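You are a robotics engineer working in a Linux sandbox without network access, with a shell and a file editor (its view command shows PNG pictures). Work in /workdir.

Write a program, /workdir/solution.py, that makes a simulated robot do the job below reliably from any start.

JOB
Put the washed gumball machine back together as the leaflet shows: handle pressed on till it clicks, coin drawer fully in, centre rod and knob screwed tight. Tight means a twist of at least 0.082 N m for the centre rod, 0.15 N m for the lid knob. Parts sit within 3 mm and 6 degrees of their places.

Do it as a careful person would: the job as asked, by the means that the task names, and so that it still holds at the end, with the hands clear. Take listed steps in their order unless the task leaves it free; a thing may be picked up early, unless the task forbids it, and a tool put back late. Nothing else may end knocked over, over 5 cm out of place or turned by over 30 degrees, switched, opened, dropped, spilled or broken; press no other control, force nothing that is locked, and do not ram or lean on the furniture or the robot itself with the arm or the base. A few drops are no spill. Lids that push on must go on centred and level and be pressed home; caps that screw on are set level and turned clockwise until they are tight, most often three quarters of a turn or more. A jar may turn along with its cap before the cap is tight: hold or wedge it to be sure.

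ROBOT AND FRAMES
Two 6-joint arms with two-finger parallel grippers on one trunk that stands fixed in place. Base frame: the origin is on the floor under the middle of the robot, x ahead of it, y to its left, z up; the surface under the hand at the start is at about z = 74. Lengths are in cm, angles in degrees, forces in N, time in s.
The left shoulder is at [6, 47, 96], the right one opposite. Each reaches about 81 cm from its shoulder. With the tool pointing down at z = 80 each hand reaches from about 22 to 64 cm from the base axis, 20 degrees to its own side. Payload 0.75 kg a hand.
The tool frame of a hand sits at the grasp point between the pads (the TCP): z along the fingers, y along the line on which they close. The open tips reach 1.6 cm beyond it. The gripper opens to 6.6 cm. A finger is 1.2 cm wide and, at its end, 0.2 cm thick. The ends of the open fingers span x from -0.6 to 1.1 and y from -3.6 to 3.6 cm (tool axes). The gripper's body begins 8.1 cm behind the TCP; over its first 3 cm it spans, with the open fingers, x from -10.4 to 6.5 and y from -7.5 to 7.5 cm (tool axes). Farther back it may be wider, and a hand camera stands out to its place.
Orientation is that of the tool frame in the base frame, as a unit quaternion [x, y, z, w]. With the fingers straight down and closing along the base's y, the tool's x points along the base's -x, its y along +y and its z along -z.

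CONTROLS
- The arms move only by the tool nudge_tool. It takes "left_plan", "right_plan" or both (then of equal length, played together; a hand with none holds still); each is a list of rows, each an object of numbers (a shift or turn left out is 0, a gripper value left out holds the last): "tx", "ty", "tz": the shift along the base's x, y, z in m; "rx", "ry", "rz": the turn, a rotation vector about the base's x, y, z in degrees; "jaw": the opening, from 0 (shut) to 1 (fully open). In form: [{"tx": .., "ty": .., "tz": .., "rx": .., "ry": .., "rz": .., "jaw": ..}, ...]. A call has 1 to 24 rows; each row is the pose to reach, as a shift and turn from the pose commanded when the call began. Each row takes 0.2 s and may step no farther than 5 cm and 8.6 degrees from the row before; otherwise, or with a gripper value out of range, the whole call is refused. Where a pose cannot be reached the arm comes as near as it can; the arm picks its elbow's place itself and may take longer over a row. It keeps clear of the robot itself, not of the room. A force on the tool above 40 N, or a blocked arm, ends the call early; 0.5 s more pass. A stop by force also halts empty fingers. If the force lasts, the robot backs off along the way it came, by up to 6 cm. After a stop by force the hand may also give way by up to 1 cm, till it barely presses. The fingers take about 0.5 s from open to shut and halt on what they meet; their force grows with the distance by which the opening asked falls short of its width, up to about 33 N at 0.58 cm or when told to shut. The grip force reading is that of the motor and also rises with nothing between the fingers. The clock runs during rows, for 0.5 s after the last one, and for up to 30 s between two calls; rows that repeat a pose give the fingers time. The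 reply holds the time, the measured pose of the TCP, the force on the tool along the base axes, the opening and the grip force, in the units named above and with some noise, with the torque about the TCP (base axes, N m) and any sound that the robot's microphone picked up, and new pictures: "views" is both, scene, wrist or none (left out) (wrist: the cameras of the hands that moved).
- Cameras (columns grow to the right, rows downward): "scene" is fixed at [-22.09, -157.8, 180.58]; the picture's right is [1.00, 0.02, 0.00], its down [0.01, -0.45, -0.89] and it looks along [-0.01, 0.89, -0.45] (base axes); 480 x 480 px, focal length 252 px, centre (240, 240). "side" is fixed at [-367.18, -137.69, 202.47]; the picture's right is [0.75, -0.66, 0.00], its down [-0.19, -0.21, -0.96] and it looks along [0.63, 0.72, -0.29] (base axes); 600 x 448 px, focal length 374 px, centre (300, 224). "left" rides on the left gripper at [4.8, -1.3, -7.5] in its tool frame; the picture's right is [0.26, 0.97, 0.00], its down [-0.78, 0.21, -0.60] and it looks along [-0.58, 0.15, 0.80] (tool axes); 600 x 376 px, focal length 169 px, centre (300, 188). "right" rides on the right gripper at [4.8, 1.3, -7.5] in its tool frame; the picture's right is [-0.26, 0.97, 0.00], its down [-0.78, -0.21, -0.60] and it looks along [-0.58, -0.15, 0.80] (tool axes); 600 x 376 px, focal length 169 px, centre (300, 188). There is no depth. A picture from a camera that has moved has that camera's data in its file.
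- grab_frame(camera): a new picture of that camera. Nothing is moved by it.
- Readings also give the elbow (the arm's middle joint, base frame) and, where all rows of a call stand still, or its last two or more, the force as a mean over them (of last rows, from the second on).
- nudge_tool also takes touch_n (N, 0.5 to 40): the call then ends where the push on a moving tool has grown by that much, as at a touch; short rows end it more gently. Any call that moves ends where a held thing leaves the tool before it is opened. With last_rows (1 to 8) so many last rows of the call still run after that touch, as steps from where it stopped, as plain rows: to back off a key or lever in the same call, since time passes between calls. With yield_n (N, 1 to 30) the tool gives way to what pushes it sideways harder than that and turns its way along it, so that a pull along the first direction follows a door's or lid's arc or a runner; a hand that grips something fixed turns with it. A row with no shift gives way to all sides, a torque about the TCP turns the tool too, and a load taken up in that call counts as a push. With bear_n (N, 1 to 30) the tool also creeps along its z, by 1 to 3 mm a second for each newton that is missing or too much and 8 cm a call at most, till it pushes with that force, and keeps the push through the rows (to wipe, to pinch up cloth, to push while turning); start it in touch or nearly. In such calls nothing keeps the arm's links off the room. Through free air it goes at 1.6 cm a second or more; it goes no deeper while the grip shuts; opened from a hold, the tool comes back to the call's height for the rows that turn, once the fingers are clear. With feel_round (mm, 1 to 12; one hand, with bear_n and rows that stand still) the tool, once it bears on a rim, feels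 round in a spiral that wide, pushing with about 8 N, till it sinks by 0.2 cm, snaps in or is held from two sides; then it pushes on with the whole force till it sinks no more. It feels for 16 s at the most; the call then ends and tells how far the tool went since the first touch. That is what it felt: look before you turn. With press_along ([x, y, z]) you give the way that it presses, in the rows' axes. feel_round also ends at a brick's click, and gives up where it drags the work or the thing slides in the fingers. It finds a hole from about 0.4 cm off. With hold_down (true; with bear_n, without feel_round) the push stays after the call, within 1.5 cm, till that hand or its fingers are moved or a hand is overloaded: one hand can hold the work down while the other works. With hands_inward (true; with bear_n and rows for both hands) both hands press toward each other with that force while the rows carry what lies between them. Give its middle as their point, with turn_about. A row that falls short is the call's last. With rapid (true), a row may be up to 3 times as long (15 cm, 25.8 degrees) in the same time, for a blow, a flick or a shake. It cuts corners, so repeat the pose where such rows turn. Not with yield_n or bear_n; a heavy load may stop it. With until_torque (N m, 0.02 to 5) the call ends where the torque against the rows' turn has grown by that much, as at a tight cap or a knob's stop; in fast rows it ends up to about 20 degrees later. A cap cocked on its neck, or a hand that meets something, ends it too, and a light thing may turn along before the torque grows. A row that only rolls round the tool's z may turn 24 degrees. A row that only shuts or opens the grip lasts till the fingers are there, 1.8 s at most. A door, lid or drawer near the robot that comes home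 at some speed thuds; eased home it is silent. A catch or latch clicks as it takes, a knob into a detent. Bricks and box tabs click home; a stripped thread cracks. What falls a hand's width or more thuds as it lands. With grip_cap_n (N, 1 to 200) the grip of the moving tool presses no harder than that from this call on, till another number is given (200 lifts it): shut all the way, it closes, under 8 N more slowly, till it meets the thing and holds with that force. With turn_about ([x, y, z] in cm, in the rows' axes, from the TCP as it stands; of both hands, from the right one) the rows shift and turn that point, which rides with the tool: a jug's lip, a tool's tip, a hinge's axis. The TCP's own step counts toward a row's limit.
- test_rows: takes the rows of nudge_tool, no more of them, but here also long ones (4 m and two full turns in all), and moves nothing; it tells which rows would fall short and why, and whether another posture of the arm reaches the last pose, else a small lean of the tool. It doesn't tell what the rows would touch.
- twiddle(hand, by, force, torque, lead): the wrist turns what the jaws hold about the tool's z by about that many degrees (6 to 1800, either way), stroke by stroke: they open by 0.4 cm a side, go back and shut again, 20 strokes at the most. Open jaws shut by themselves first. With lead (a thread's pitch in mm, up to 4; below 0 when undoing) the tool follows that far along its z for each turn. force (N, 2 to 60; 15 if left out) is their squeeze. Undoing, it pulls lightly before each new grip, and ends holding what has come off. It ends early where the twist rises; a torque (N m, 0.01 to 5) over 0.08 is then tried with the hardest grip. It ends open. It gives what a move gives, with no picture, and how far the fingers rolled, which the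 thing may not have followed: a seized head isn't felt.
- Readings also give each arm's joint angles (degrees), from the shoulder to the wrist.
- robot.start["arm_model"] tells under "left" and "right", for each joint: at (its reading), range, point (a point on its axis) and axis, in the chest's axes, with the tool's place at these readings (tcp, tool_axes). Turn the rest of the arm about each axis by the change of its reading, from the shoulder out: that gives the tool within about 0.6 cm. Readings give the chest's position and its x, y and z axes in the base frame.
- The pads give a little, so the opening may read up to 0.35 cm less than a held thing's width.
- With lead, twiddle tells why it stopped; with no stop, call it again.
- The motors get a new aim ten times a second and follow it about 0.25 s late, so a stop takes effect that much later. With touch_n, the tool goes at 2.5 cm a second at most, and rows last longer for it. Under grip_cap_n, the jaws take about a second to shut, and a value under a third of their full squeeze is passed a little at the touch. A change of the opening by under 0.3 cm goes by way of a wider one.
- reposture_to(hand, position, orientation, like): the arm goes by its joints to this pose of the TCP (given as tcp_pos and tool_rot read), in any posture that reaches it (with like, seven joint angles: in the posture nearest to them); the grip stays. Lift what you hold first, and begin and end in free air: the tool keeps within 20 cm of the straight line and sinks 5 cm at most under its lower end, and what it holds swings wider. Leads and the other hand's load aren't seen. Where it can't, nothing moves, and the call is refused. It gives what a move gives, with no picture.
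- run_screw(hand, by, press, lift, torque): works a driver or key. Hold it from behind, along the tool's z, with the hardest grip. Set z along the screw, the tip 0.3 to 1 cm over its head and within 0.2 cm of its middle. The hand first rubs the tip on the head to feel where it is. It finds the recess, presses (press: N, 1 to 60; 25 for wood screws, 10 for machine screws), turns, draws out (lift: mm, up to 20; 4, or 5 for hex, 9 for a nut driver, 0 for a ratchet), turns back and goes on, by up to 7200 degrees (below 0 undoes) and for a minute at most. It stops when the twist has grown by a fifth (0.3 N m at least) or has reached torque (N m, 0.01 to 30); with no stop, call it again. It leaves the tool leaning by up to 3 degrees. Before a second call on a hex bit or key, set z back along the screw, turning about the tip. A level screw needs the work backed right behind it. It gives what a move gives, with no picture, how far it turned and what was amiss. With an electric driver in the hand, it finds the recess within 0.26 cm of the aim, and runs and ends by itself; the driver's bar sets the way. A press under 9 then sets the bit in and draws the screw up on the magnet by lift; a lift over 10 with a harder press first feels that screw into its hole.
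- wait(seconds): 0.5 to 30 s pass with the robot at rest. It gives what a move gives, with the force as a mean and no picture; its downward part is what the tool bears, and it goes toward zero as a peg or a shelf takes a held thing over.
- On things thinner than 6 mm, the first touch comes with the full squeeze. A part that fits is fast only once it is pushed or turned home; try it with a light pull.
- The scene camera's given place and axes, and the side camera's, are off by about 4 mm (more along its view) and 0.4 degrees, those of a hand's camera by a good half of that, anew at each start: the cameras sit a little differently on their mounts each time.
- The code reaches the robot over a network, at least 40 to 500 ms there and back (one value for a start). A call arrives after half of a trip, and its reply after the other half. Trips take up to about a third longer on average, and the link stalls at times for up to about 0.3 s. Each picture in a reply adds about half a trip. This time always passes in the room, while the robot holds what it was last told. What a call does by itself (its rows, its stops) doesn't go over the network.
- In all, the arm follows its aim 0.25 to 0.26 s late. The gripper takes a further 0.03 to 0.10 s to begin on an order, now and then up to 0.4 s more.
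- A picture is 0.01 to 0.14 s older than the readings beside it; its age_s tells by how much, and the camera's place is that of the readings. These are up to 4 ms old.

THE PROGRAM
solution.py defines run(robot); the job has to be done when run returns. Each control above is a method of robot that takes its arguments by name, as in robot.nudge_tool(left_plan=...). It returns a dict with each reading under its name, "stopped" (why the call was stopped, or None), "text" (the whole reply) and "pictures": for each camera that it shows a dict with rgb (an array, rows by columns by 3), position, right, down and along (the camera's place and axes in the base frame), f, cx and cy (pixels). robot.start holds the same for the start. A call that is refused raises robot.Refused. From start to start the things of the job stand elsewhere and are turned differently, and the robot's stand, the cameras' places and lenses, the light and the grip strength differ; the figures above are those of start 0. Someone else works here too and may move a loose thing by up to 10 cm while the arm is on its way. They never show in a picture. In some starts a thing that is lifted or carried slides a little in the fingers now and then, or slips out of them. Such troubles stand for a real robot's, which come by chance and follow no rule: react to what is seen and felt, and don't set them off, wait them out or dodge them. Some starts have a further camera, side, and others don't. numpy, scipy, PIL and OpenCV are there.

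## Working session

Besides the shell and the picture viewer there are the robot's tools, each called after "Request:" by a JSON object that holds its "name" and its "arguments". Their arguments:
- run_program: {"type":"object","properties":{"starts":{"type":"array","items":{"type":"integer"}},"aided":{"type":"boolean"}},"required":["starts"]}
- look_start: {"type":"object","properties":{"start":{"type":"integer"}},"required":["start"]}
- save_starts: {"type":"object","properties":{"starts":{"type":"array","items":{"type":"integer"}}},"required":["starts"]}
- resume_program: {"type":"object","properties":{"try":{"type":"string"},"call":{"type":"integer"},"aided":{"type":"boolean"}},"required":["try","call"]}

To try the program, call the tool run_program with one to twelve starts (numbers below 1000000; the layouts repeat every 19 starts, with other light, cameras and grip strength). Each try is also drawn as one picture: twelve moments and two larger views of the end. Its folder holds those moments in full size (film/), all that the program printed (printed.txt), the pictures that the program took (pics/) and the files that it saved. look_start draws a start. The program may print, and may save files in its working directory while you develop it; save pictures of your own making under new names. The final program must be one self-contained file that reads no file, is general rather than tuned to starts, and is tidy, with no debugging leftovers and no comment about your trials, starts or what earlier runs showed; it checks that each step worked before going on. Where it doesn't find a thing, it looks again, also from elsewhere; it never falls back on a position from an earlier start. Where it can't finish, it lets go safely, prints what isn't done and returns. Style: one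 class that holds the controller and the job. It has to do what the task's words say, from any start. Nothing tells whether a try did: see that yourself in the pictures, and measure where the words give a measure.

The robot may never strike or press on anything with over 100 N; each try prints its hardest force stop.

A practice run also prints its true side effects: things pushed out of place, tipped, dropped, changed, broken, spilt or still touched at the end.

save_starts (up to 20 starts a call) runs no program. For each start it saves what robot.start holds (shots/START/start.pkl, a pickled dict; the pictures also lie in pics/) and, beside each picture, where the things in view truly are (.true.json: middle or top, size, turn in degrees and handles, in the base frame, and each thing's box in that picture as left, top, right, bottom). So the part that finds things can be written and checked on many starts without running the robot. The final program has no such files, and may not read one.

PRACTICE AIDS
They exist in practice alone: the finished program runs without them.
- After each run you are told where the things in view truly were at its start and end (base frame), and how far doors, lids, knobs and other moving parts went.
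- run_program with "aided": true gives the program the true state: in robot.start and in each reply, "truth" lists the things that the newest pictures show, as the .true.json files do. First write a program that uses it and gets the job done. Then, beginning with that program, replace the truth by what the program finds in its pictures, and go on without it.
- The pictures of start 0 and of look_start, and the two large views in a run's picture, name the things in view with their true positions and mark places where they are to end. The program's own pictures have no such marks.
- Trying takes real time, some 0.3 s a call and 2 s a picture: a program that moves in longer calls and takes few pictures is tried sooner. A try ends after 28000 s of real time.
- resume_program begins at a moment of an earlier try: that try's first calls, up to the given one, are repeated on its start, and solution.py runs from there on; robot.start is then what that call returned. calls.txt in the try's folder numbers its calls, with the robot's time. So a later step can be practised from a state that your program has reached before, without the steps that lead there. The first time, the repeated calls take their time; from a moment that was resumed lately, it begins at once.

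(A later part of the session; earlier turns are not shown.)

```bash
cd /workdir && cat src/b_shapes.py src/c_parts.py
```

```text
# ---------------------------------------------------------------- shapes
# A shape is a pair: triangles that hide what lies behind them, and edge segments that show in a picture.
# A segment is a row of: start, end, the two face normals beside it, and its rounding.
# A rounding below zero marks the outline of a turned surface, whose place depends on the view;
# such a row holds the surface's normal, its axis and the radii at both ends.

NO_FACES, NO_EDGES = np.zeros((0, 3, 3)), np.zeros((0, 15))
SOFT = 0.12  # an edge this round shows only where it borders the shape


def segment(a, b, n1=(0, 0, 0), n2=None, rounding=0.0, radii=(0, 0)):
    return np.r_[a, b, n1, n1 if n2 is None else n2, rounding, radii]


def join(*shapes):
    return (np.concatenate([s[0] for s in shapes]).reshape(-1, 3, 3), np.concatenate([s[1] for s in shapes]))


def placed(p, shape):
    s = shape[1].copy()
    s[:, 0:3], s[:, 3:6] = carry(p, s[:, 0:3]), carry(p, s[:, 3:6])
    s[:, 6:9], s[:, 9:12] = s[:, 6:9] @ p[:3, :3].T, s[:, 9:12] @ p[:3, :3].T
    return carry(p, shape[0]), s


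def plain(shape):
    """The shape without its edges."""
    return shape[0], NO_EDGES


def wire(shape):
    """The shape's edges alone."""
    return NO_FACES, shape[1]


def lines(points, normal=(0, 0, 0), closed=False):
    points = list(points) + list(points[:1] if closed else [])
    return NO_FACES, np.array([segment(a, b, normal) for a, b in zip(points, points[1:])])


def arc(radius, z, start=0, end=360, centre=(0, 0), pieces=24):
    a = np.radians(np.linspace(start, end, pieces + 1))
    r = radius / np.cos((a[1] - a[0]) / 2)
    return np.c_[centre[0] + r * np.cos(a), centre[1] + r * np.sin(a), np.full(len(a), z)]


def prism(corners, z0, z1, side=0.0, top=0.0, foot=0.0):
    """Upright prism over a convex, anticlockwise outline; side, top and foot round its edges."""
    low, high = (np.c_[np.array(corners, float), np.full(len(corners), z)] for z in (z0, z1))
    ahead = unit(np.roll(low, -1, 0) - low)
    out = np.cross(ahead, Z)
    faces, edges = [], []
    for i in range(len(low)):
        j = (i + 1) % len(low)
        faces += [(low[i], low[j], high[j]), (low[i], high[j], high[i])]
        if 0 < i < len(low) - 1:
            faces += [(high[0], high[i], high[j]), (low[0], low[j], low[i])]
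        inset = side * (out[i] + out[i - 1]) / (1 + out[i] @ out[i - 1])
        edges.append(segment(low[i] - inset + Z * foot, high[i] - inset - Z * top, out[i], out[i - 1], side))
        for ring, up, r in ((high, Z, top), (low, -Z, foot)):
            inset = r * (out[i] + up)
            edges.append(segment(ring[i] - inset + side * ahead[i], ring[j] - inset - side * ahead[i], out[i], up, r))
    return np.array(faces), np.array(edges)


def box(x0, x1, y0, y1, z0, z1, **rounding):
    return prism([(x0, y0), (x1, y0), (x1, y1), (x0, y1)], z0, z1, **rounding)


def lathe(profile, sides=20, crease=25):
    """Turned shape about z. The profile (radius, height) runs up the outside and down the inside."""
    profile = np.array(profile, float)
    along = unit(np.diff(profile, axis=0))
    normals = np.c_[along[:, 1], -along[:, 0]]
    a = np.linspace(0, 2 * np.pi, sides + 1)
    rings = [np.c_[r * np.cos(a), r * np.sin(a), np.full(sides + 1, z)] for r, z in profile]
    faces, edges = [], []
    for k, n in enumerate(normals):
        p, q = rings[k], rings[k + 1]
        faces += [np.stack([p[:-1], p[1:], q[1:]], 1), np.stack([p[:-1], q[1:], q[:-1]], 1)]
        if n[0] > 0.3:
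            edges += [segment(p[0], q[0], (n[0], 0, n[1]), Z, r, profile[k:k + 2, 0]) for r in (-1, -2)]
    for k, (r, z) in enumerate(profile):
        before, after = normals[max(k - 1, 0)], normals[min(k, len(normals) - 1)]
        soft = SOFT * (0 < k < len(normals) and before @ after > np.cos(np.radians(crease)))
        inset = soft * unit(before + after)
        ring = arc(r - inset[0], z - inset[1], pieces=12 if r < 0.95 else 20 if r < 2.5 else 40)
        for p, q in zip(ring, ring[1:]) if r > 0 else ():
            out = unit((p + q) * (1, 1, 0))
            edges.append(segment(p, q, out * before[0] + Z * before[1], out * after[0] + Z * after[1], soft))
    return np.concatenate(faces), np.array(edges)


def sampled(shape, spacing, contrast=3.0):
    """Model of a shape: its triangles, points along its edges, and the contrast at which an edge counts half."""
    faces, s = shape
    length = norm(s[:, 3:6] - s[:, 0:3])
    count = np.maximum(1, np.round(length / spacing)).astype(int) if np.isscalar(spacing) else spacing
    part = np.concatenate([(np.arange(n) + 0.5) / n for n in count])[:, None]
    s = np.repeat(s, count, 0)
    faces = faces[norm(np.cross(faces[:, 1] - faces[:, 0], faces[:, 2] - faces[:, 0])) > 1e-6]
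    return dict(faces=faces, point=s[:, 0:3] + part * (s[:, 3:6] - s[:, 0:3]), along=unit(s[:, 3:6] - s[:, 0:3]),
                n1=s[:, 6:9], n2=s[:, 9:12], rounding=s[:, 12], count=count, spacing=np.repeat(length / count, count),
                radius=s[:, 13] + part[:, 0] * (s[:, 14] - s[:, 13]), contrast=contrast)


def outline(model, eye):
    """Edge points as seen from eye: place, direction, which way is outward and whether they face it."""
    p, t, n1, n2, r = (model[k] for k in ('point', 'along', 'n1', 'n2', 'rounding'))
    sight = eye - p
    front1, front2 = ((n * sight).sum(1) + 1e-9 > np.maximum(r, 0) for n in (n1, n2))
    border, facing = front1 != front2, front1 | front2
    graze = unit(np.cross(t, sight))
    graze *= np.sign((graze * (n1 + n2)).sum(1))[:, None]
    out = np.where(border[:, None], graze, unit(n1 + n2))
    p, t = p + np.maximum(r, 0)[:, None] * out, t.copy()
    facing &= border | (r < SOFT)
    turned = r < 0
    if turned.any():
        axis, radial, radius = n2[turned], unit(n1[turned] - n2[turned] * dot(n1, n2)[turned, None]), model['radius'][turned]
        centre = p[turned] - radial * radius[:, None]
        rise, slope = dot(eye - centre, axis), dot(n1, n2)[turned]
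        toward = eye - centre - axis * rise[:, None]
        cosine = (radius - rise * slope / np.sqrt(1 - slope ** 2)) / np.maximum(norm(toward), 1e-6)
        a = ((2 * r[turned] + 3) * np.arccos(np.clip(cosine, -1, 1)))[:, None]
        side = unit(toward) * np.cos(a) + np.cross(axis, unit(toward)) * np.sin(a)
        p[turned] = centre + side * radius[:, None]
        t[turned] = side * dot(t[turned], radial)[:, None] + axis * dot(t[turned], axis)[:, None]
        out[turned] = side * np.sqrt(1 - slope ** 2)[:, None] + axis * slope[:, None]
        facing[turned] = np.abs(cosine) < 0.99
    return p, t, out, facing


def hidden(points, faces, slack):
    """Which points lie behind a triangle; both are in the camera's frame."""
    a, b, c = faces[:, 0], faces[:, 1], faces[:, 2]
    volume = (a * np.cross(b, c)).sum(1)
    a, b, c, volume = (v[volume < 0] for v in (a, b, c, volume))
    rays = unit(points).astype(np.float32)
    u, v, w = (rays @ np.cross(p, q).T.astype(np.float32) for p, q in ((a, b), (b, c), (c, a)))
    limit = (norm(points) - slack).astype(np.float32)[:, None]
    return ((u <= 0) & (v <= 0) & (w <= 0) & ((u + v + w) * limit < volume.astype(np.float32))).any(1)



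# ---------------------------------------------------------------- the parts
# Each part's frame lies under its middle as it stands on the table. The body's front is its -y side.

def rectangle(x0, x1, y0, y1, z=0.0, normal=(0, 0, 0)):
    return lines([(x0, y0, z), (x1, y0, z), (x1, y1, z), (x0, y1, z)], normal, closed=True)


def mirrored(x0, x1, *rest, **rounding):
    return join(box(x0, x1, *rest, **rounding), box(-x1, -x0, *rest, **rounding))


def body_shape():
    half, bore, floor, notch = 5.5, 4.8, 6.2, 0.95
    start = np.degrees(np.arcsin(notch / bore))
    rim = arc(bore, 9, start, 180 - start, pieces=12)
    inner = rim[:, :2]
    outer = inner * half / np.abs(inner).max(1)[:, None]
    outer[[0, 3, 9, 12]] = (half, notch), (half, half), (-half, half), (-half, notch)
    cut = [(x, y, z) for x in (inner[0, 0], half) for y, z in ((-notch, 9), (-notch, 8.2), (notch, 8.2), (notch, 9))]
    wall = join(*[plain(prism([inner[i], outer[i], outer[i + 1], inner[i + 1]], floor, 9)) for i in range(12)],
                plain(box(bore, half, -notch, notch, floor, 8.2)), lines(rim), lines(cut[:4]), lines(cut[4:]),
                lines([cut[3], cut[7], (half, 5.1, 9)]), lines([cut[0], cut[4], (half, -5.1, 9)]),
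                lines([(-5.1, half, 9), (5.1, half, 9)]))
    sides = box(-half, half, -half, half, 0, 9, side=0.44)[1][np.arange(12) % 3 != 1]
    front, flank = spin(X, 90), spin(Z, 90) @ spin(X, 90)
    return join(plain(box(-half, half, -half, half, 0, floor)), wall, placed(spin(Z, 180), wall), (NO_FACES, sides),
                lines(arc(bore - 0.02, floor)), lines(arc(1.12, floor + 0.02, centre=(0, -3), pieces=16)),
                lathe([(0.71, floor), (0.71, 8.2), (0.31, 8.2), (0.31, 8.19)], 10),
                placed(flank, join(rectangle(-4.02, 4.02, 3.84, 6.43, half, Z), rectangle(-2.1, 2.1, 0.6, 2.9, half, Z))),
                placed(front, rectangle(-1.3, 1.3, 1.18, 3.38, half, Z)),
                mirrored(2.6, 3.11, -6, -half, 0, 8.5), mirrored(2.1, 3.11, -6.3, -6, 0, 8.5),
                box(-2.6, 2.6, -6.3, -half, 0, 0.5))


def drawer_shape():
    return join(box(-4.05, 1.68, -1.98, 1.98, 0, 2.19, side=0.25), box(1.68, 1.94, -2.4, 2.4, 0, 2.7),
                box(1.94, 4.05, -0.56, 0.56, 0.75, 2.17, side=0.1, top=0.1, foot=0.1), rectangle(-3.8, 1.42, -1.72, 1.72, 2.19))


def chute_shape():
    frame = join(mirrored(1.28, 2.5, 1.12, 1.5, 0, 3.4), box(-2.5, 2.5, 1.12, 1.5, 0, 0.73),
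                 box(-2.5, 2.5, 1.12, 1.5, 2.88, 3.4), box(-1.27, 1.27, -1.5, 1.12, 0.17, 0.4))
    window = join(*[placed(spin(X, 90), rectangle(-1.28, 1.28, 0.73, 2.88, -y)) for y in (1.12, 1.5)])
    return join(plain(frame), wire(box(-2.5, 2.5, 1.12, 1.5, 0, 3.4)), window,
                mirrored(1.27, 1.55, -1.5, 1.12, 0.17, 2.16), box(-1.27, 1.27, -1.5, -1.2, 0.17, 1.38))


def plate_shape():
    shaft = join(lathe([(0.9, 0.39), (0.9, 0.7), (0, 0.7)]), box(-0.3, 0.3, -0.3, 0.3, 0.7, 1.6, top=0.08))
    return join(box(-2.5, 2.5, -2.39, 2.39, 0, 0.39), box(-1.5, 1.5, 1, 2.33, 0.39, 1.68, side=0.06, top=0.06),
                rectangle(-1.42, 1.42, 1.08, 2.3, 1.69), placed(shift(0, -0.91), shaft))


def handle_shape():
    return join(box(-1.9, 1.9, -0.54, 0.54, 1.12, 2.39, side=0.25, top=0.25, foot=0.25),
                box(-0.7, 0.7, -0.7, 0.7, 0, 1.06))


def wheel_shape():
    holes = [placed(spin(Z, a), lines(arc(1.1, 1, centre=(3, 0), pieces=14))) for a in (0, 120, 240)]
    return join(lathe([(4.6, 0), (4.6, 1), (1.39, 1), (1.39, 1.98), (0.83, 1.98), (0.83, 0)]), *holes)


def baffle_shape():
    half = join(box(4.55, 5.4, -0.85, 0.85, 0, 0.29), rectangle(-1.39, 1.39, 1.62, 3.89, 0.29))
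    return join(lathe([(4.6, 0), (4.6, 0.29), (1.13, 0.29), (1.13, 1.5), (0.5, 1.5), (0.5, 0)]),
                half, placed(spin(Z, 180), half))


def rod_shape():
    return join(lathe([(0.3, 0), (0.3, 2.1)], 8), prism(carry(spin(Z, np.arange(30, 360, 60)), X * 0.7)[:, :2], 2.1, 11.45),
                lathe([(0.3, 11.45), (0.3, 13.9), (0, 14)], 8))


def rest_shape():
    return join(box(-3, 3, -3, 3, 0, 0.5), lathe([(1.59, 0.5), (1.59, 3), (0, 3)]))


def ring_shape():
    return lathe([(4.7, 0), (4.7, 0.3), (5.5, 0.3), (5.5, 1.6), (4.95, 1.6), (4.95, 0.9), (4.2, 0.9), (4.2, 0.27)], 32)


def globe_shape():
    belly = lathe([(4.8, 0), (4.8, 1.1), (5.7, 2.3), (6.22, 3.5), (6.4, 4.7), (6.15, 5.9), (5.35, 7.3), (4.1, 9), (4.1, 10)],
                  crease=90)[1]
    return join((NO_FACES, belly[belly[:, 12] != 0]), lines(arc(4.8, 0, pieces=32)), lines(arc(4.1, 10, pieces=32)))


def lid_shape():
    return lathe([(4.55, 0), (4.55, 0.89), (1.32, 1.23), (1.32, 2.31), (0.39, 2.31), (0.39, 1)])


def knob_shape():
    return lathe([(1.28, 0), (1.28, 1.38), (0.85, 1.7), (0, 1.8)])


def solid(x, y, z, rounded=False):
    """Upright block, or cylinder, between the given bounds; the hands keep clear of these."""
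    low, high = np.transpose([(-v, v) if np.isscalar(v) else v for v in (x, y, z)]).astype(float)
    return SimpleNamespace(middle=(low + high) / 2, half=(high - low) / 2, radius=rounded * (high[0] - low[0]) / 2)


def disc(radius, z0, z1):
    return solid(radius, radius, (z0, z1), rounded=True)


def part(title, shape, spacing, solids, seat=None, period=360):
    """Seat is the part's pose in the finished machine, period the turn after which it looks the same (0: round)."""
    return SimpleNamespace(title=title, shape=shape, spacing=spacing, model=sampled(shape, spacing), solids=solids,
                           seat=seat, period=period, reach=norm(shape[1][:, :2]).max())


PARTS = dict(
    body=part('body', body_shape(), 0.4, [solid(5.5, 5.5, (0, 9)), solid(3.1, (-6.3, -5.5), (0, 8.5))], np.eye(4)),
    drawer=part('coin drawer', drawer_shape(), 0.2, [solid((-4.05, 1.94), 2.4, (0, 2.7)), solid((1.94, 4.05), 0.6, (0, 2.2))],
                shift(3.84, 0, 0.6)),
    chute=part('chute', chute_shape(), 0.2, [solid(2.5, (1.1, 1.5), (0, 3.4)), solid(1.55, 1.5, (0, 2.2))],
               shift(0, -7.06, 0.5)),
    plate=part('coin plate', plate_shape(), 0.2, [solid(2.5, 2.4, (0, 0.4)), solid(1.5, (-1.3, 2.4), (0, 1.7))],
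               shift(0, -5.555, 6.29) @ spin(X, 90)),
    handle=part('handle', handle_shape(), 0.12, [solid(1.9, 0.7, (0, 2.4))], shift(0, -6.255, 5.38) @ spin(X, 90), 180),
    wheel=part('dispensing wheel', wheel_shape(), 0.35, [disc(4.6, 0, 1), disc(1.4, 0, 2)], shift(z=6.2), 120),
    baffle=part('baffle plate', baffle_shape(), 0.35, [disc(4.6, 0, 0.3), solid(5.4, 0.85, (0, 0.3)), disc(1.15, 0, 1.5)],
                shift(z=8.2), 180),
    rod=part('centre rod', rod_shape(), 0.25, [disc(0.7, 0, 14)], shift(z=8.1), 60),
    ring=part('globe ring', ring_shape(), 0.4, [disc(5.5, 0, 1.6)], shift(z=8.7), 0),
    globe=part('globe', globe_shape(), 0.4, [disc(4.8, 0, 1), disc(6.4, 1, 8), disc(4.4, 8, 10)], shift(z=9.6), 0),
    lid=part('lid', lid_shape(), 0.35, [disc(4.55, 0, 1.2), disc(1.32, 0, 2.3)], shift(z=19.1), 0),
    knob=part('lid knob', knob_shape(), 0.15, [disc(1.3, 0, 1.8)], shift(z=21.4), 0),
    rest=part('rod rest', rest_shape(), 0.3, [solid(3, 3, (0, 0.5)), disc(1.6, 0, 3)], period=90))
```

```bash
cd /workdir && cat src/d_arm.py src/e_vision.py src/f_holds.py
```

```text
# ---------------------------------------------------------------- the arms

SIDES = {'right': 1, 'left': -1}
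UPPER_ARM, FOREARM, HAND, BEND = 30.585, 30.0, 19.97, 11.23
LOWEST, HIGHEST = np.array([-175, -104, 2, -175, -105, -175.]), np.array([175, 70, 178, 175, 126, 175.])
PLAY = np.array([0.17, 0.55, 0.42, 0.17, 0.22, 0.17])  # how far a joint's aim must lead before friction lets it go
DROOP = np.array([0, -0.17, -0.09, -0.7, -0.45, 0])  # how far it must lead for each N m of the arm's weight
DRAG = np.array([0, 0.075, 0, 0, 0, 0])  # how that weight adds to the play
OPEN = 6.6
PINCH = np.array([0.35, 0, 1.0])  # where the fingertips hold a thing, in the tool's frame


def shoulder(side):
    return np.array([6, -47 * SIDES[side], 96.])


def links(side, q):
    """Poses of the upper arm, forearm, wrist and tool."""
    s, q = SIDES[side], np.moveaxis(q, -1, 0)
    upper = pose(shoulder(side)) @ spin(Z, s * q[0]) @ spin(Y, q[1] + BEND)
    fore = upper @ shift(z=UPPER_ARM) @ spin(Y, q[2] - BEND)
    wrist = fore @ shift(z=FOREARM) @ spin(Z, s * q[3]) @ spin(Y, q[4])
    return upper, fore, wrist, wrist @ shift(z=HAND) @ spin(Z, s * q[5])


def tool_at(side, q):
    return links(side, q)[3]


def postures(side, tool):
    """The two sets of joint angles that reach a tool pose (wrist bent either way); NaN where out of reach."""
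    s, w = SIDES[side], carry(tool, -HAND * Z) - shoulder(side)
    d = np.where(norm(w) < UPPER_ARM + FOREARM, np.maximum(norm(w), 2), np.nan)
    swing, drop = np.degrees(np.arctan2(w[..., 1], w[..., 0])), angle_between(w, Z)
    up, down = (np.degrees(np.arccos((a * a + d * d - b * b) / (2 * a * d)))
                for a, b in ((UPPER_ARM, FOREARM), (FOREARM, UPPER_ARM)))
    m = inverse(spin(Z, swing) @ spin(Y, drop + down)) @ tool
    return np.stack([np.stack([s * swing, drop - up - BEND, up + down + BEND,
                               s * np.degrees(np.arctan2(f * m[..., 1, 2], f * m[..., 0, 2])),
                               f * np.degrees(np.arccos(np.clip(m[..., 2, 2], -1, 1))),
                               s * np.degrees(np.arctan2(f * m[..., 2, 1], -f * m[..., 2, 0]))], -1) for f in (1, -1)])


def posture_near(side, tool, q):
    both = postures(side, tool)
    both = q + wrap(both - q)
    first = np.abs(both[0] - q).sum(-1) < np.abs(both[1] - q).sum(-1)
    return np.where(first[..., None], both[0], both[1])


def leeway(q):
    """How far the joints are from their limits, a stretched elbow and a straight wrist; negative if out of reach."""
    room = np.minimum(np.minimum(q - LOWEST, HIGHEST - q).min(-1), np.minimum(q[..., 2] - 22, np.abs(q[..., 4]) - 10))
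    return np.nan_to_num(room, nan=-99)


def gravity_loads(side, q):
    """Rough torque of the arm's own weight on each joint (N m)."""
    upper, fore, wrist, _ = links(side, q)
    masses = [(0.8, carry(upper, 20 * Z)), (0.8, carry(fore, 15 * Z)), (0.9, carry(wrist, 8 * Z))]
    loads = np.zeros(np.shape(q))
    for joint, frame, axis, first in ((1, upper, 1, 0), (2, fore, 1, 1), (3, fore, 2, 2), (4, wrist, 1, 2)):
        lever = sum(mass * (middle - frame[..., :3, 3]) for mass, middle in masses[first:])
        loads[..., joint] = 0.0981 * dot(np.cross(lever, -Z), frame[..., :3, axis])
    return loads * [1, 1, 1, SIDES[side], 1, 1]


def true_angles(side, errors, q):
    """Joint angles corrected for the offsets of their readings and for their sag."""
    return q + errors[..., :6] + errors[..., 6:12] * gravity_loads(side, q)


def read_angles(side, state):
    """The joint readings, refined with the more finely given places of tool and elbow."""
    given = np.delete(state[side + '_joint angles'], 2).astype(float)
    tool = pose(state[side + '_tcp_pos'], Rotation.from_quat(state[side + '_tool_rot']).as_matrix())
    q = given + np.r_[np.zeros((1, 6)), np.eye(6)] * 0.01
    _, fore, _, tools = links(side, q)
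    misfit = np.c_[step_between(tool, tools) / np.repeat([0.01, 0.05], 3),
                   (fore[:, :3, 3] - state[side + '_elbow']) / 0.03, (q - given) / 0.04]
    return given - 0.01 * np.linalg.lstsq((misfit[1:] - misfit[0]).T, misfit[0], rcond=None)[0]


def hand_balls(side, gap):
    """Balls (x, y, z, radius) that cover the hand; the first six are the fingers' ends."""
    finger = [(0.37, 0.2, 1.1, 0.45), (0.3, 0.4, 0, 0.75), (0.15, 0.8, -1.8, 1.25), (0, 1.3, -4, 1.9), (0.6, 1.6, -6.2, 2.4)]
    balls = [(x, s * (gap / 2 + y), z, r) for x, y, z, r in finger for s in (1, -1)]
    balls += [(0, y, -9.9, 2.2) for y in (-5.8, -3, 0, 3, 5.8)] + [(4.7, 1.3 * SIDES[side], -8.8, 1.9)]
    balls += [(x, y, -12, 2.9) for x in (-4, -7.8) for y in (-1.7, 1.7)]
    return np.array(balls + [(0, 0, -13.5, 4), (0, 0, -19, 4.2)])


def arm_balls(side, q, hand):
    """Middles and radii of the balls that cover hand and arm."""
    upper, fore, _, tool = links(side, q)
    middles = [carry(tool, hand[:, :3]), carry(fore, np.outer([0, 7, 14, 20, 25], Z)), carry(upper, np.outer([10, 20], Z))]
    return np.concatenate(middles, -2), np.r_[hand[:, 3], 5.5, 4.5, 4, 4, 4, 5.5, 5.5]


def distance_to(block, points):
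    d = np.abs(points - block.middle) - block.half + (block.radius, block.radius, 0)
    flat = norm(np.maximum(d[..., :2], 0)) + np.minimum(d[..., :2].max(-1), 0) - block.radius
    return np.hypot(np.maximum(flat, 0), np.maximum(d[..., 2], 0)) + np.minimum(np.maximum(flat, d[..., 2]), 0)


def balls_of(blocks, size=1.2):
    """Balls that cover some blocks."""
    balls = []
    for b in blocks:
        r = min(b.half.min() + 0.15, size)
        room = np.maximum(b.half - r + 0.1, 0)
        points = np.transpose(grid(*[np.linspace(-v, v, int(np.ceil(v / 1.6)) + 1) for v in room]))
        if b.radius:
            points[:, :2] *= np.minimum(1, room[0] / np.maximum(norm(points[:, :2]), 1e-6))[:, None]
        outermost = (np.abs(points) > room - 0.01)[:, room > 0.5].any(1) | (norm(points[:, :2]) > room[0] - 0.01)
        balls.append(np.c_[points[outermost] + b.middle, np.full(outermost.sum(), r)])
    return np.concatenate(balls)


def balls_are_fine(balls):
    return np.r_[balls[:, 3] < 1.3, np.zeros(7, bool)]


TOP_HEAVY = ('body', 'globe', 'rod', 'ring', 'wheel', 'baffle', 'lid')


# ---------------------------------------------------------------- pictures

def finger_shape(gap):
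    """Edges of the fingers, by which a camera finds how it sits on its hand."""
    def at(s, x, z, out=0.0):
        return x, s * (gap / 2 + 0.005 + 0.097 * (1.56 - z) + out), z
    return join(*[shape for s in (1, -1) for shape in (
        lines([at(s, -2.072, -4), at(s, -0.086, 1.56), at(s, 0.829, 1.56)], -s * Y),
        lines([at(s, 0.829, 1.56, 0.407), at(s, 1.591, -2, 1.446)], X),
        lines([at(s, -1.074, -4), at(s, 0.286, -0.197)], -s * Y),
        lines([at(s, 1.034, -4), at(s, 0.697, -2.289)], -s * Y))])


FINGER_HULLS = (
    [(-0.09, 0, 1.56), (0.83, 0, 1.56), (0.83, 0.42, 1.56), (-2.1, 0.55, -4), (1.93, 0.55, -4), (1.6, 1.82, -2), (1.6, 2.3, -4)],
    [(x, y, z) for x, z in ((1.7, -3.5), (2.45, -4.2), (2.9, -5), (3.05, -5.7), (2.9, -6.4), (-1, -4)) for y in (0.6, 2.25)],
    [(x, y, z) for x, z in ((-2.1, -3.9), (2.6, -6.3), (1.5, -8), (-2.6, -7.5)) for y in (0.5, 2.3)])


def given_pose(picture):
    return pose(picture['position'], Rotation.from_matrix(np.c_[picture['right'], picture['down'], picture['along']]).as_matrix())


def pixels(view, points):
    return points[..., :2] / np.maximum(points[..., 2:], 0.2) * view.focal + view.centre


def rays(view, uv):
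    return np.concatenate([(uv - view.centre) / view.focal, np.ones(np.shape(uv)[:-1] + (1,))], -1)


def finger_mask(view, mount, gap):
    mask = np.zeros(view.image.shape[:2], np.uint8)
    for s, hull in product((1, -1), FINGER_HULLS):
        uv = pixels(view, carry(inverse(mount), (np.array(hull) + Y * gap / 2) * (1, s, 1)))
        cv2.fillConvexPoly(mask, cv2.convexHull(np.round(uv).astype(np.int32)), 1)
    mask[-28:] = 1
    mask = cv2.dilate(mask, cv2.getStructuringElement(cv2.MORPH_ELLIPSE, (7, 7)))
    return cv2.copyMakeBorder(mask[2:-2, 2:-2], 2, 2, 2, 2, cv2.BORDER_CONSTANT, value=1)


def look_up(image, uv, kind=cv2.INTER_LINEAR):
    """The image's values at any array of pixel places."""
    flat = uv.reshape(-1, uv.shape[-2], 2).astype(np.float32)
    out = cv2.remap(image, flat, None, kind, borderMode=cv2.BORDER_REPLICATE)
    return out.reshape(uv.shape[:-1] + image.shape[2:])


def crowding(uv, normal, length):
    """How many model edges run through the picture at each edge point; together they count as one."""
    pairs = cKDTree(uv).query_pairs(7, output_type='ndarray')
    i, j = np.r_[pairs, pairs[:, ::-1]].T
    apart, reach = uv[i] - uv[j], np.clip(length[j], 1, 7)
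    share = np.maximum(1 - np.abs(dot(apart, normal[j, ::-1] * (-1, 1))) / reach, 0) * np.minimum(length[j], 1)
    share *= np.exp(-0.5 * (dot(apart, normal[j]) / 1.2) ** 2) * dot(normal[i], normal[j]) ** 2
    return np.maximum(np.minimum(length, 1) + np.bincount(i, share, len(uv)), 1)


def edges_in(view, model, seen, blockers=NO_FACES):
    """The model's edge points that show when it has pose seen in the camera's frame."""
    p, t, out, facing = outline(model, inverse(seen)[:3, 3])
    points = carry(seen, p)
    uv = pixels(view, points)
    show = np.flatnonzero(facing & (points[:, 2] > 1) & (look_up(view.mask, uv, cv2.INTER_NEAREST) == 0))
    faces = np.concatenate([carry(seen, model['faces']), blockers])
    show = show[~hidden(points[show], faces, 0.06 + 2.2 * np.maximum(model['rounding'][show], 0))]
    p, points, uv = p[show], points[show], uv[show]
    along = (pixels(view, points + 0.01 * t[show] @ seen[:3, :3].T) - uv) / 0.01
    normal = unit(along)[:, ::-1] * (-1, 1)
    pull = (np.c_[normal, -dot(normal, points[:, :2]) / points[:, 2]] * view.focal / points[:, 2:]) @ seen[:3, :3]
    sign = np.where(dot(pull, out[show]) < 0, -1, 1)[:, None]
    length = norm(along) * model['spacing'][show]
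    return SimpleNamespace(uv=uv, normal=normal * sign, slope=np.c_[pull, np.radians(np.cross(p, pull))] * sign,
                           weight=np.minimum(length / 4, 1) / crowding(uv, normal, length), contrast=model['contrast'],
                           share=len(show) / max(facing.sum(), 1))


def contrast_across(view, edges, offsets, width):
    """How fast the colour changes along each edge point's normal."""
    line = edges.uv[:, None] + offsets[:, None] * edges.normal[:, None]
    along = edges.normal[:, None, ::-1] * (-1, 1)
    colours = np.mean([look_up(view.image, line + k * along, cv2.INTER_CUBIC) for k in np.linspace(-width, width, 4)], 0)
    change = norm(np.gradient(colours, offsets, axis=1)) / 1.73 / edges.contrast
    return change * (look_up(view.mask, line, cv2.INTER_NEAREST) == 0)


def nearest_edges(view, edges, reach):
    """For each edge point, how far along its normal the picture has an edge, and how clear that is."""
    offsets = np.arange(-reach - 3, reach + 3.01, 0.5)
    change = contrast_across(view, edges, offsets, 1.5)
    peak = (change >= cv2.dilate(change, np.ones((1, 3)))) & (change > 0.45 * cv2.dilate(change, np.ones((1, 9))))
    peak &= np.abs(offsets) <= reach + 0.5
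    best = (peak * change / (change + 2) * np.exp(-0.5 * (offsets / (0.6 * reach)) ** 2)).argmax(1).clip(1, len(offsets) - 2)
    a, b, c = (change[np.arange(len(best)), best + k] for k in (-1, 0, 1))
    found = peak[np.arange(len(best)), best] & (a > 0) & (c > 0)
    return offsets[best] + found * 0.25 * (a - c) / np.minimum(a - 2 * b + c, -1e-6), found * b ** 2 / (b ** 2 + 1)


def rough_fit(view, model, seen, doubt, blockers):
    """Searches the whole range of doubt (a covariance) for the poses whose edges lie best on the picture's."""
    edges = edges_in(view, model, seen, blockers)
    if len(edges.uv) < 12:
        return [seen]
    values, vectors = np.linalg.eigh(doubt)
    root = vectors * np.sqrt(np.maximum(values, 0))
    keep = np.linspace(0, len(edges.uv) - 1, min(len(edges.uv), 220)).astype(int)
    slope, weight = (edges.slope @ root)[keep], edges.weight[keep] / edges.weight[keep].sum()
    scatter = np.percentile(norm(slope), 80)
    if scatter < 1:
        return [seen]
    reach = int(np.clip(3.5 * scatter, 6, 70))
    change = contrast_across(view, edges, np.arange(-reach, reach + 1.), 2.5)[keep]
    change = change ** 2 / (change ** 2 + 4)
    change -= 0.7 * cv2.blur(change, (13, 1))
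    random = np.random.default_rng(0)
    tries = random.normal(size=(5000, 6)) * 1.2
    for blur in [b for b in (6, 4, 2.7, 1.8) if b < scatter / 2.5] + [1.2, 0.8, 0.6]:
        soft = cv2.GaussianBlur(cv2.dilate(change, np.ones((1, 2 * int(blur) + 1))), (0, 0), sigmaX=blur, sigmaY=0.01)
        soft[:, [0, -1]] = 0
        at = np.clip(np.rint(tries @ slope.T).astype(int) + reach, 0, 2 * reach)
        best = tries[np.argsort(0.004 * dot(tries, tries) - soft[np.arange(len(keep)), at] @ weight)[:80]]
        nearby = np.linalg.cholesky(np.linalg.inv((slope.T * weight) @ slope / (0.45 * blur) ** 2 + 8 * np.eye(6)))
        tries = np.r_[best, np.repeat(best, 25, 0) + random.normal(size=(2000, 6)) @ nearby.T]
    rivals = [b for b in best if np.sqrt(((slope @ (b - best[0])) ** 2) @ weight) > 2]
    return [moved(seen, root @ b) for b in [best[0]] + rivals[:1]]


def judged(view, model, seen, blockers, penalty=0):
    """How well a pose agrees with the picture. Worth is the share of its edges that fit, less a penalty; evidence is
    their amount beyond chance, by which poses are compared."""
    edges = edges_in(view, model, seen, blockers)
    weight, worth = edges.weight.sum(), -1
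    if weight > 5:
        miss, clear = nearest_edges(view, edges, 1.5)
        worth = (clear * np.exp(-0.5 * (miss / 0.7) ** 2)) @ edges.weight / weight - penalty
    return SimpleNamespace(seen=seen, worth=worth, weight=weight, evidence=(worth - 0.3) * max(weight, 5), share=edges.share,
                           knowledge=np.zeros((6, 6)))


def fine_fit(view, model, seen, expected, doubt, blockers):
    """Pulls the pose onto the nearest edges; also gives what the picture tells of it (knowledge)."""
    prior, knowledge = np.linalg.inv(doubt + spread(0.002, 0.01)), np.zeros((6, 6))
    for reach in (5, 3.5, 2.5, 2, 1.5):
        edges = edges_in(view, model, seen, blockers)
        if edges.weight.sum() < 5:
            break
        miss, clear = nearest_edges(view, edges, reach)
        weight = edges.weight * clear / (1 + (miss / (0.35 * reach)) ** 2)
        weight *= 1 / 0.35 ** 2 / np.sqrt(1 + edges.weight.sum() / 20)
        knowledge = (edges.slope.T * weight) @ edges.slope
        seen = moved(seen, np.linalg.solve(knowledge + prior, edges.slope.T @ (weight * miss) + prior @ step_between(seen, expected)))
    away = step_between(expected, seen)
    found = judged(view, model, seen, blockers, 0.004 * away @ prior @ away)
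    found.knowledge = knowledge
    return found


def fit(view, model, expected, doubt, blockers=NO_FACES):
    """The model's pose in the camera's frame, given where it is expected and the doubt of that."""
    starts = rough_fit(view, model, expected, doubt, blockers)
    if np.abs(step_between(expected, starts[0]) / np.repeat([0.3, 2], 3)).max() > 1:
        starts += rough_fit(view, model, starts[0], doubt * 0.1, blockers)[:1]
    if starts[0] is not expected:
        starts.append(expected)
    return max((fine_fit(view, model, s, expected, doubt, blockers) for s in starts), key=lambda found: found.evidence)


# ---------------------------------------------------------------- how the parts are held and put in

ROUND = np.arange(0, 360, 20)
LEANS = np.array([-40, -25, -10, 0, 10, 20, 30, 40, 47, 54])


def grasps(contact, width, azimuths, leans=LEANS, about=(0,), best=5, spare=1.8, final=True):
    """Grasps in a part's frame. The fingertips meet at contact and close along y turned by the azimuth; the hand
    leans away from its camera's side; about repeats all that round the part's axis. Only final grasps can fit the part."""
    about, azimuth, lean = grid(about, azimuths, leans)
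    found = np.recarray(len(lean), [('tool', float, (4, 4)), ('cost', float), ('width', float), ('opening', float), ('final', bool)])
    found.tool = spin(Z, about) @ pose(contact) @ spin(Z, azimuth) @ spin(Y, 180 + lean) @ pose(-PINCH)
    found.cost, found.width, found.opening, found.final = ((lean - best) / 25) ** 2, width, width + spare, final
    return found


GRASPS = {name: np.concatenate(families).view(np.recarray) for name, families in dict(
    body=[grasps((0, 5.15, 7.2), 0.7, [0, 180], about=[0, 90, 180, 270], spare=2.3)],
    drawer=[grasps((3.2, 0, 1.45), 1.12, [0], [25, 30, 35, 40, 45], best=38),
            grasps((0.5, 0, 1.4), 3.96, [0, 180], final=False),
            grasps((-3.9, 0, 1.6), 0.3, [90, 270], LEANS[1:-2], final=False)],
    chute=[grasps((0, -0.1, 1.4), 3.1, [270], [25, 30, 35, 40, 45], best=35),
           grasps((0, -0.2, 1.5), 3.1, [270], LEANS[3:], final=False), grasps((0, -0.2, 1.5), 3.1, [90], LEANS[:4], final=False),
           grasps((0, 1.31, 1.9), 5, [90, 270], spare=1.6, final=False), grasps((0, 1.31, 3), 0.38, [0, 180], final=False)],
    plate=[grasps((0, 1.66, 1.25), 3, [90], [30, 35, 40, 45], best=42),
           grasps((0, 1.66, 1.25), 3, [90, 270], final=False), grasps((0, 1.66, 1.3), 1.33, [0, 180], spare=1.3, final=False)],
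    handle=[grasps((0, 0, 1.75), 3.8, [90], [25, 30, 35, 40, 45], about=[0, 180], best=36),
            grasps((0, 0, 1.75), 3.8, [90, 270], final=False), grasps((0, 0, 1.85), 1.08, [0, 180], final=False)],
    wheel=[grasps((0, 0, 1.75), 2.78, ROUND)],
    baffle=[grasps((0, 0, 1.1), 2.26, ROUND)],
    rod=[grasps((0, 0, 10), 1.21, np.arange(30, 390, 60), [0])],
    ring=[grasps((0, 4.85, 1.2), 1.3, [0, 180], about=ROUND, spare=1.6)],
    globe=[grasps((0, 3.95, 9.3), 0.3, [0, 180], about=ROUND, spare=2.2)],
    lid=[grasps((0, 0, 1.95), 2.64, ROUND)],
    knob=[grasps((0, 0, 0.9), 2.56, ROUND, [0]), grasps((0, 0, 0.9), 2.56, ROUND, final=False)]).items()}


def stage(out, aside=(0, 0, 0), tilt=(0, 0, 0), within=(0.05, 0.05, 0.05)):
    """A pose on the way in: how far the nose is before the entry, its offset and tilt, and its tolerance (body's axes)."""
    return SimpleNamespace(out=out, aside=np.array(aside), tilt=np.array(tilt), within=np.array(within))


def entry(way, depth, play, nose=(0, 0, 0), stages=None, guide='body'):
    """From its seat a part comes out along way (body's frame) and is free after depth. Its nose (own frame) goes in first,
    with about this play, by these stages; guide is the part that it has to be lined up with."""
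    stages = stages or [stage(0.17, within=0.05 + 0.07 * np.abs(way)), stage(-0.45)]
    return SimpleNamespace(way=way, depth=depth, play=np.array(play), nose=nose, stages=stages, guide=guide)


DOWN_THE_FACE = [stage(0.75, (0, -0.25, 0), within=(0.2, 0.15, 0.3)), stage(0.25, (0, -0.25, 0), within=(0.15, 0.15, 0.12)),
                 stage(0.2, (0, 0.1, 0), within=(0.04, 0.17, 0.12)), stage(-0.4, (0, 0.1, 0))]
CORNER_FIRST = [stage(0.2, (0, -0.2, -0.22), (0, -8, 4), (0.15, 0.1, 0.1)), stage(-0.2, (0, -0.2, -0.22), (0, -8, 4), (0.1, 0.2, 0.2)),
                stage(-0.2, (0, 0.17, 0.13), (0, -4, 2), (0.15, 0.15, 0.15)), stage(-0.9, (0, 0.17, 0.1), (0, -1, 1))]
ENTRIES = dict(
    drawer=entry(X, 5.71, (0, 0.1, 0.1), (-4.05, 1.98, 2.19), CORNER_FIRST),
    chute=entry(Z, 8, (0.12, 0, 0), (0, 1.5, 0), DOWN_THE_FACE),
    plate=entry(Z, 4.6, (0.12, 0, 0), (0, -2.4, 0), DOWN_THE_FACE),
    handle=entry(-Y, 0.9, (0.07, 0, 0.07), guide='plate'),
    wheel=entry(Z, 2.8, (0.12, 0.12, 0)), baffle=entry(Z, 0.8, (0.1, 0.1, 0)), rod=entry(Z, 1.6, (0.12, 0.12, 0)),
    ring=entry(Z, 13.4, (0.1, 0.1, 0)), globe=entry(Z, 12.5, (0.1, 0.1, 0)),
    lid=entry(Z, 3, (0.1, 0.1, 0), guide='rod'), knob=entry(Z, 0.7, (0.1, 0.1, 0), guide='rod'))


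def seats(name):
    """The part's seat in each of the turns that come to the same."""
    return PARTS[name].seat @ spin(Z, np.arange(0, 360, PARTS[name].period or 20))
```

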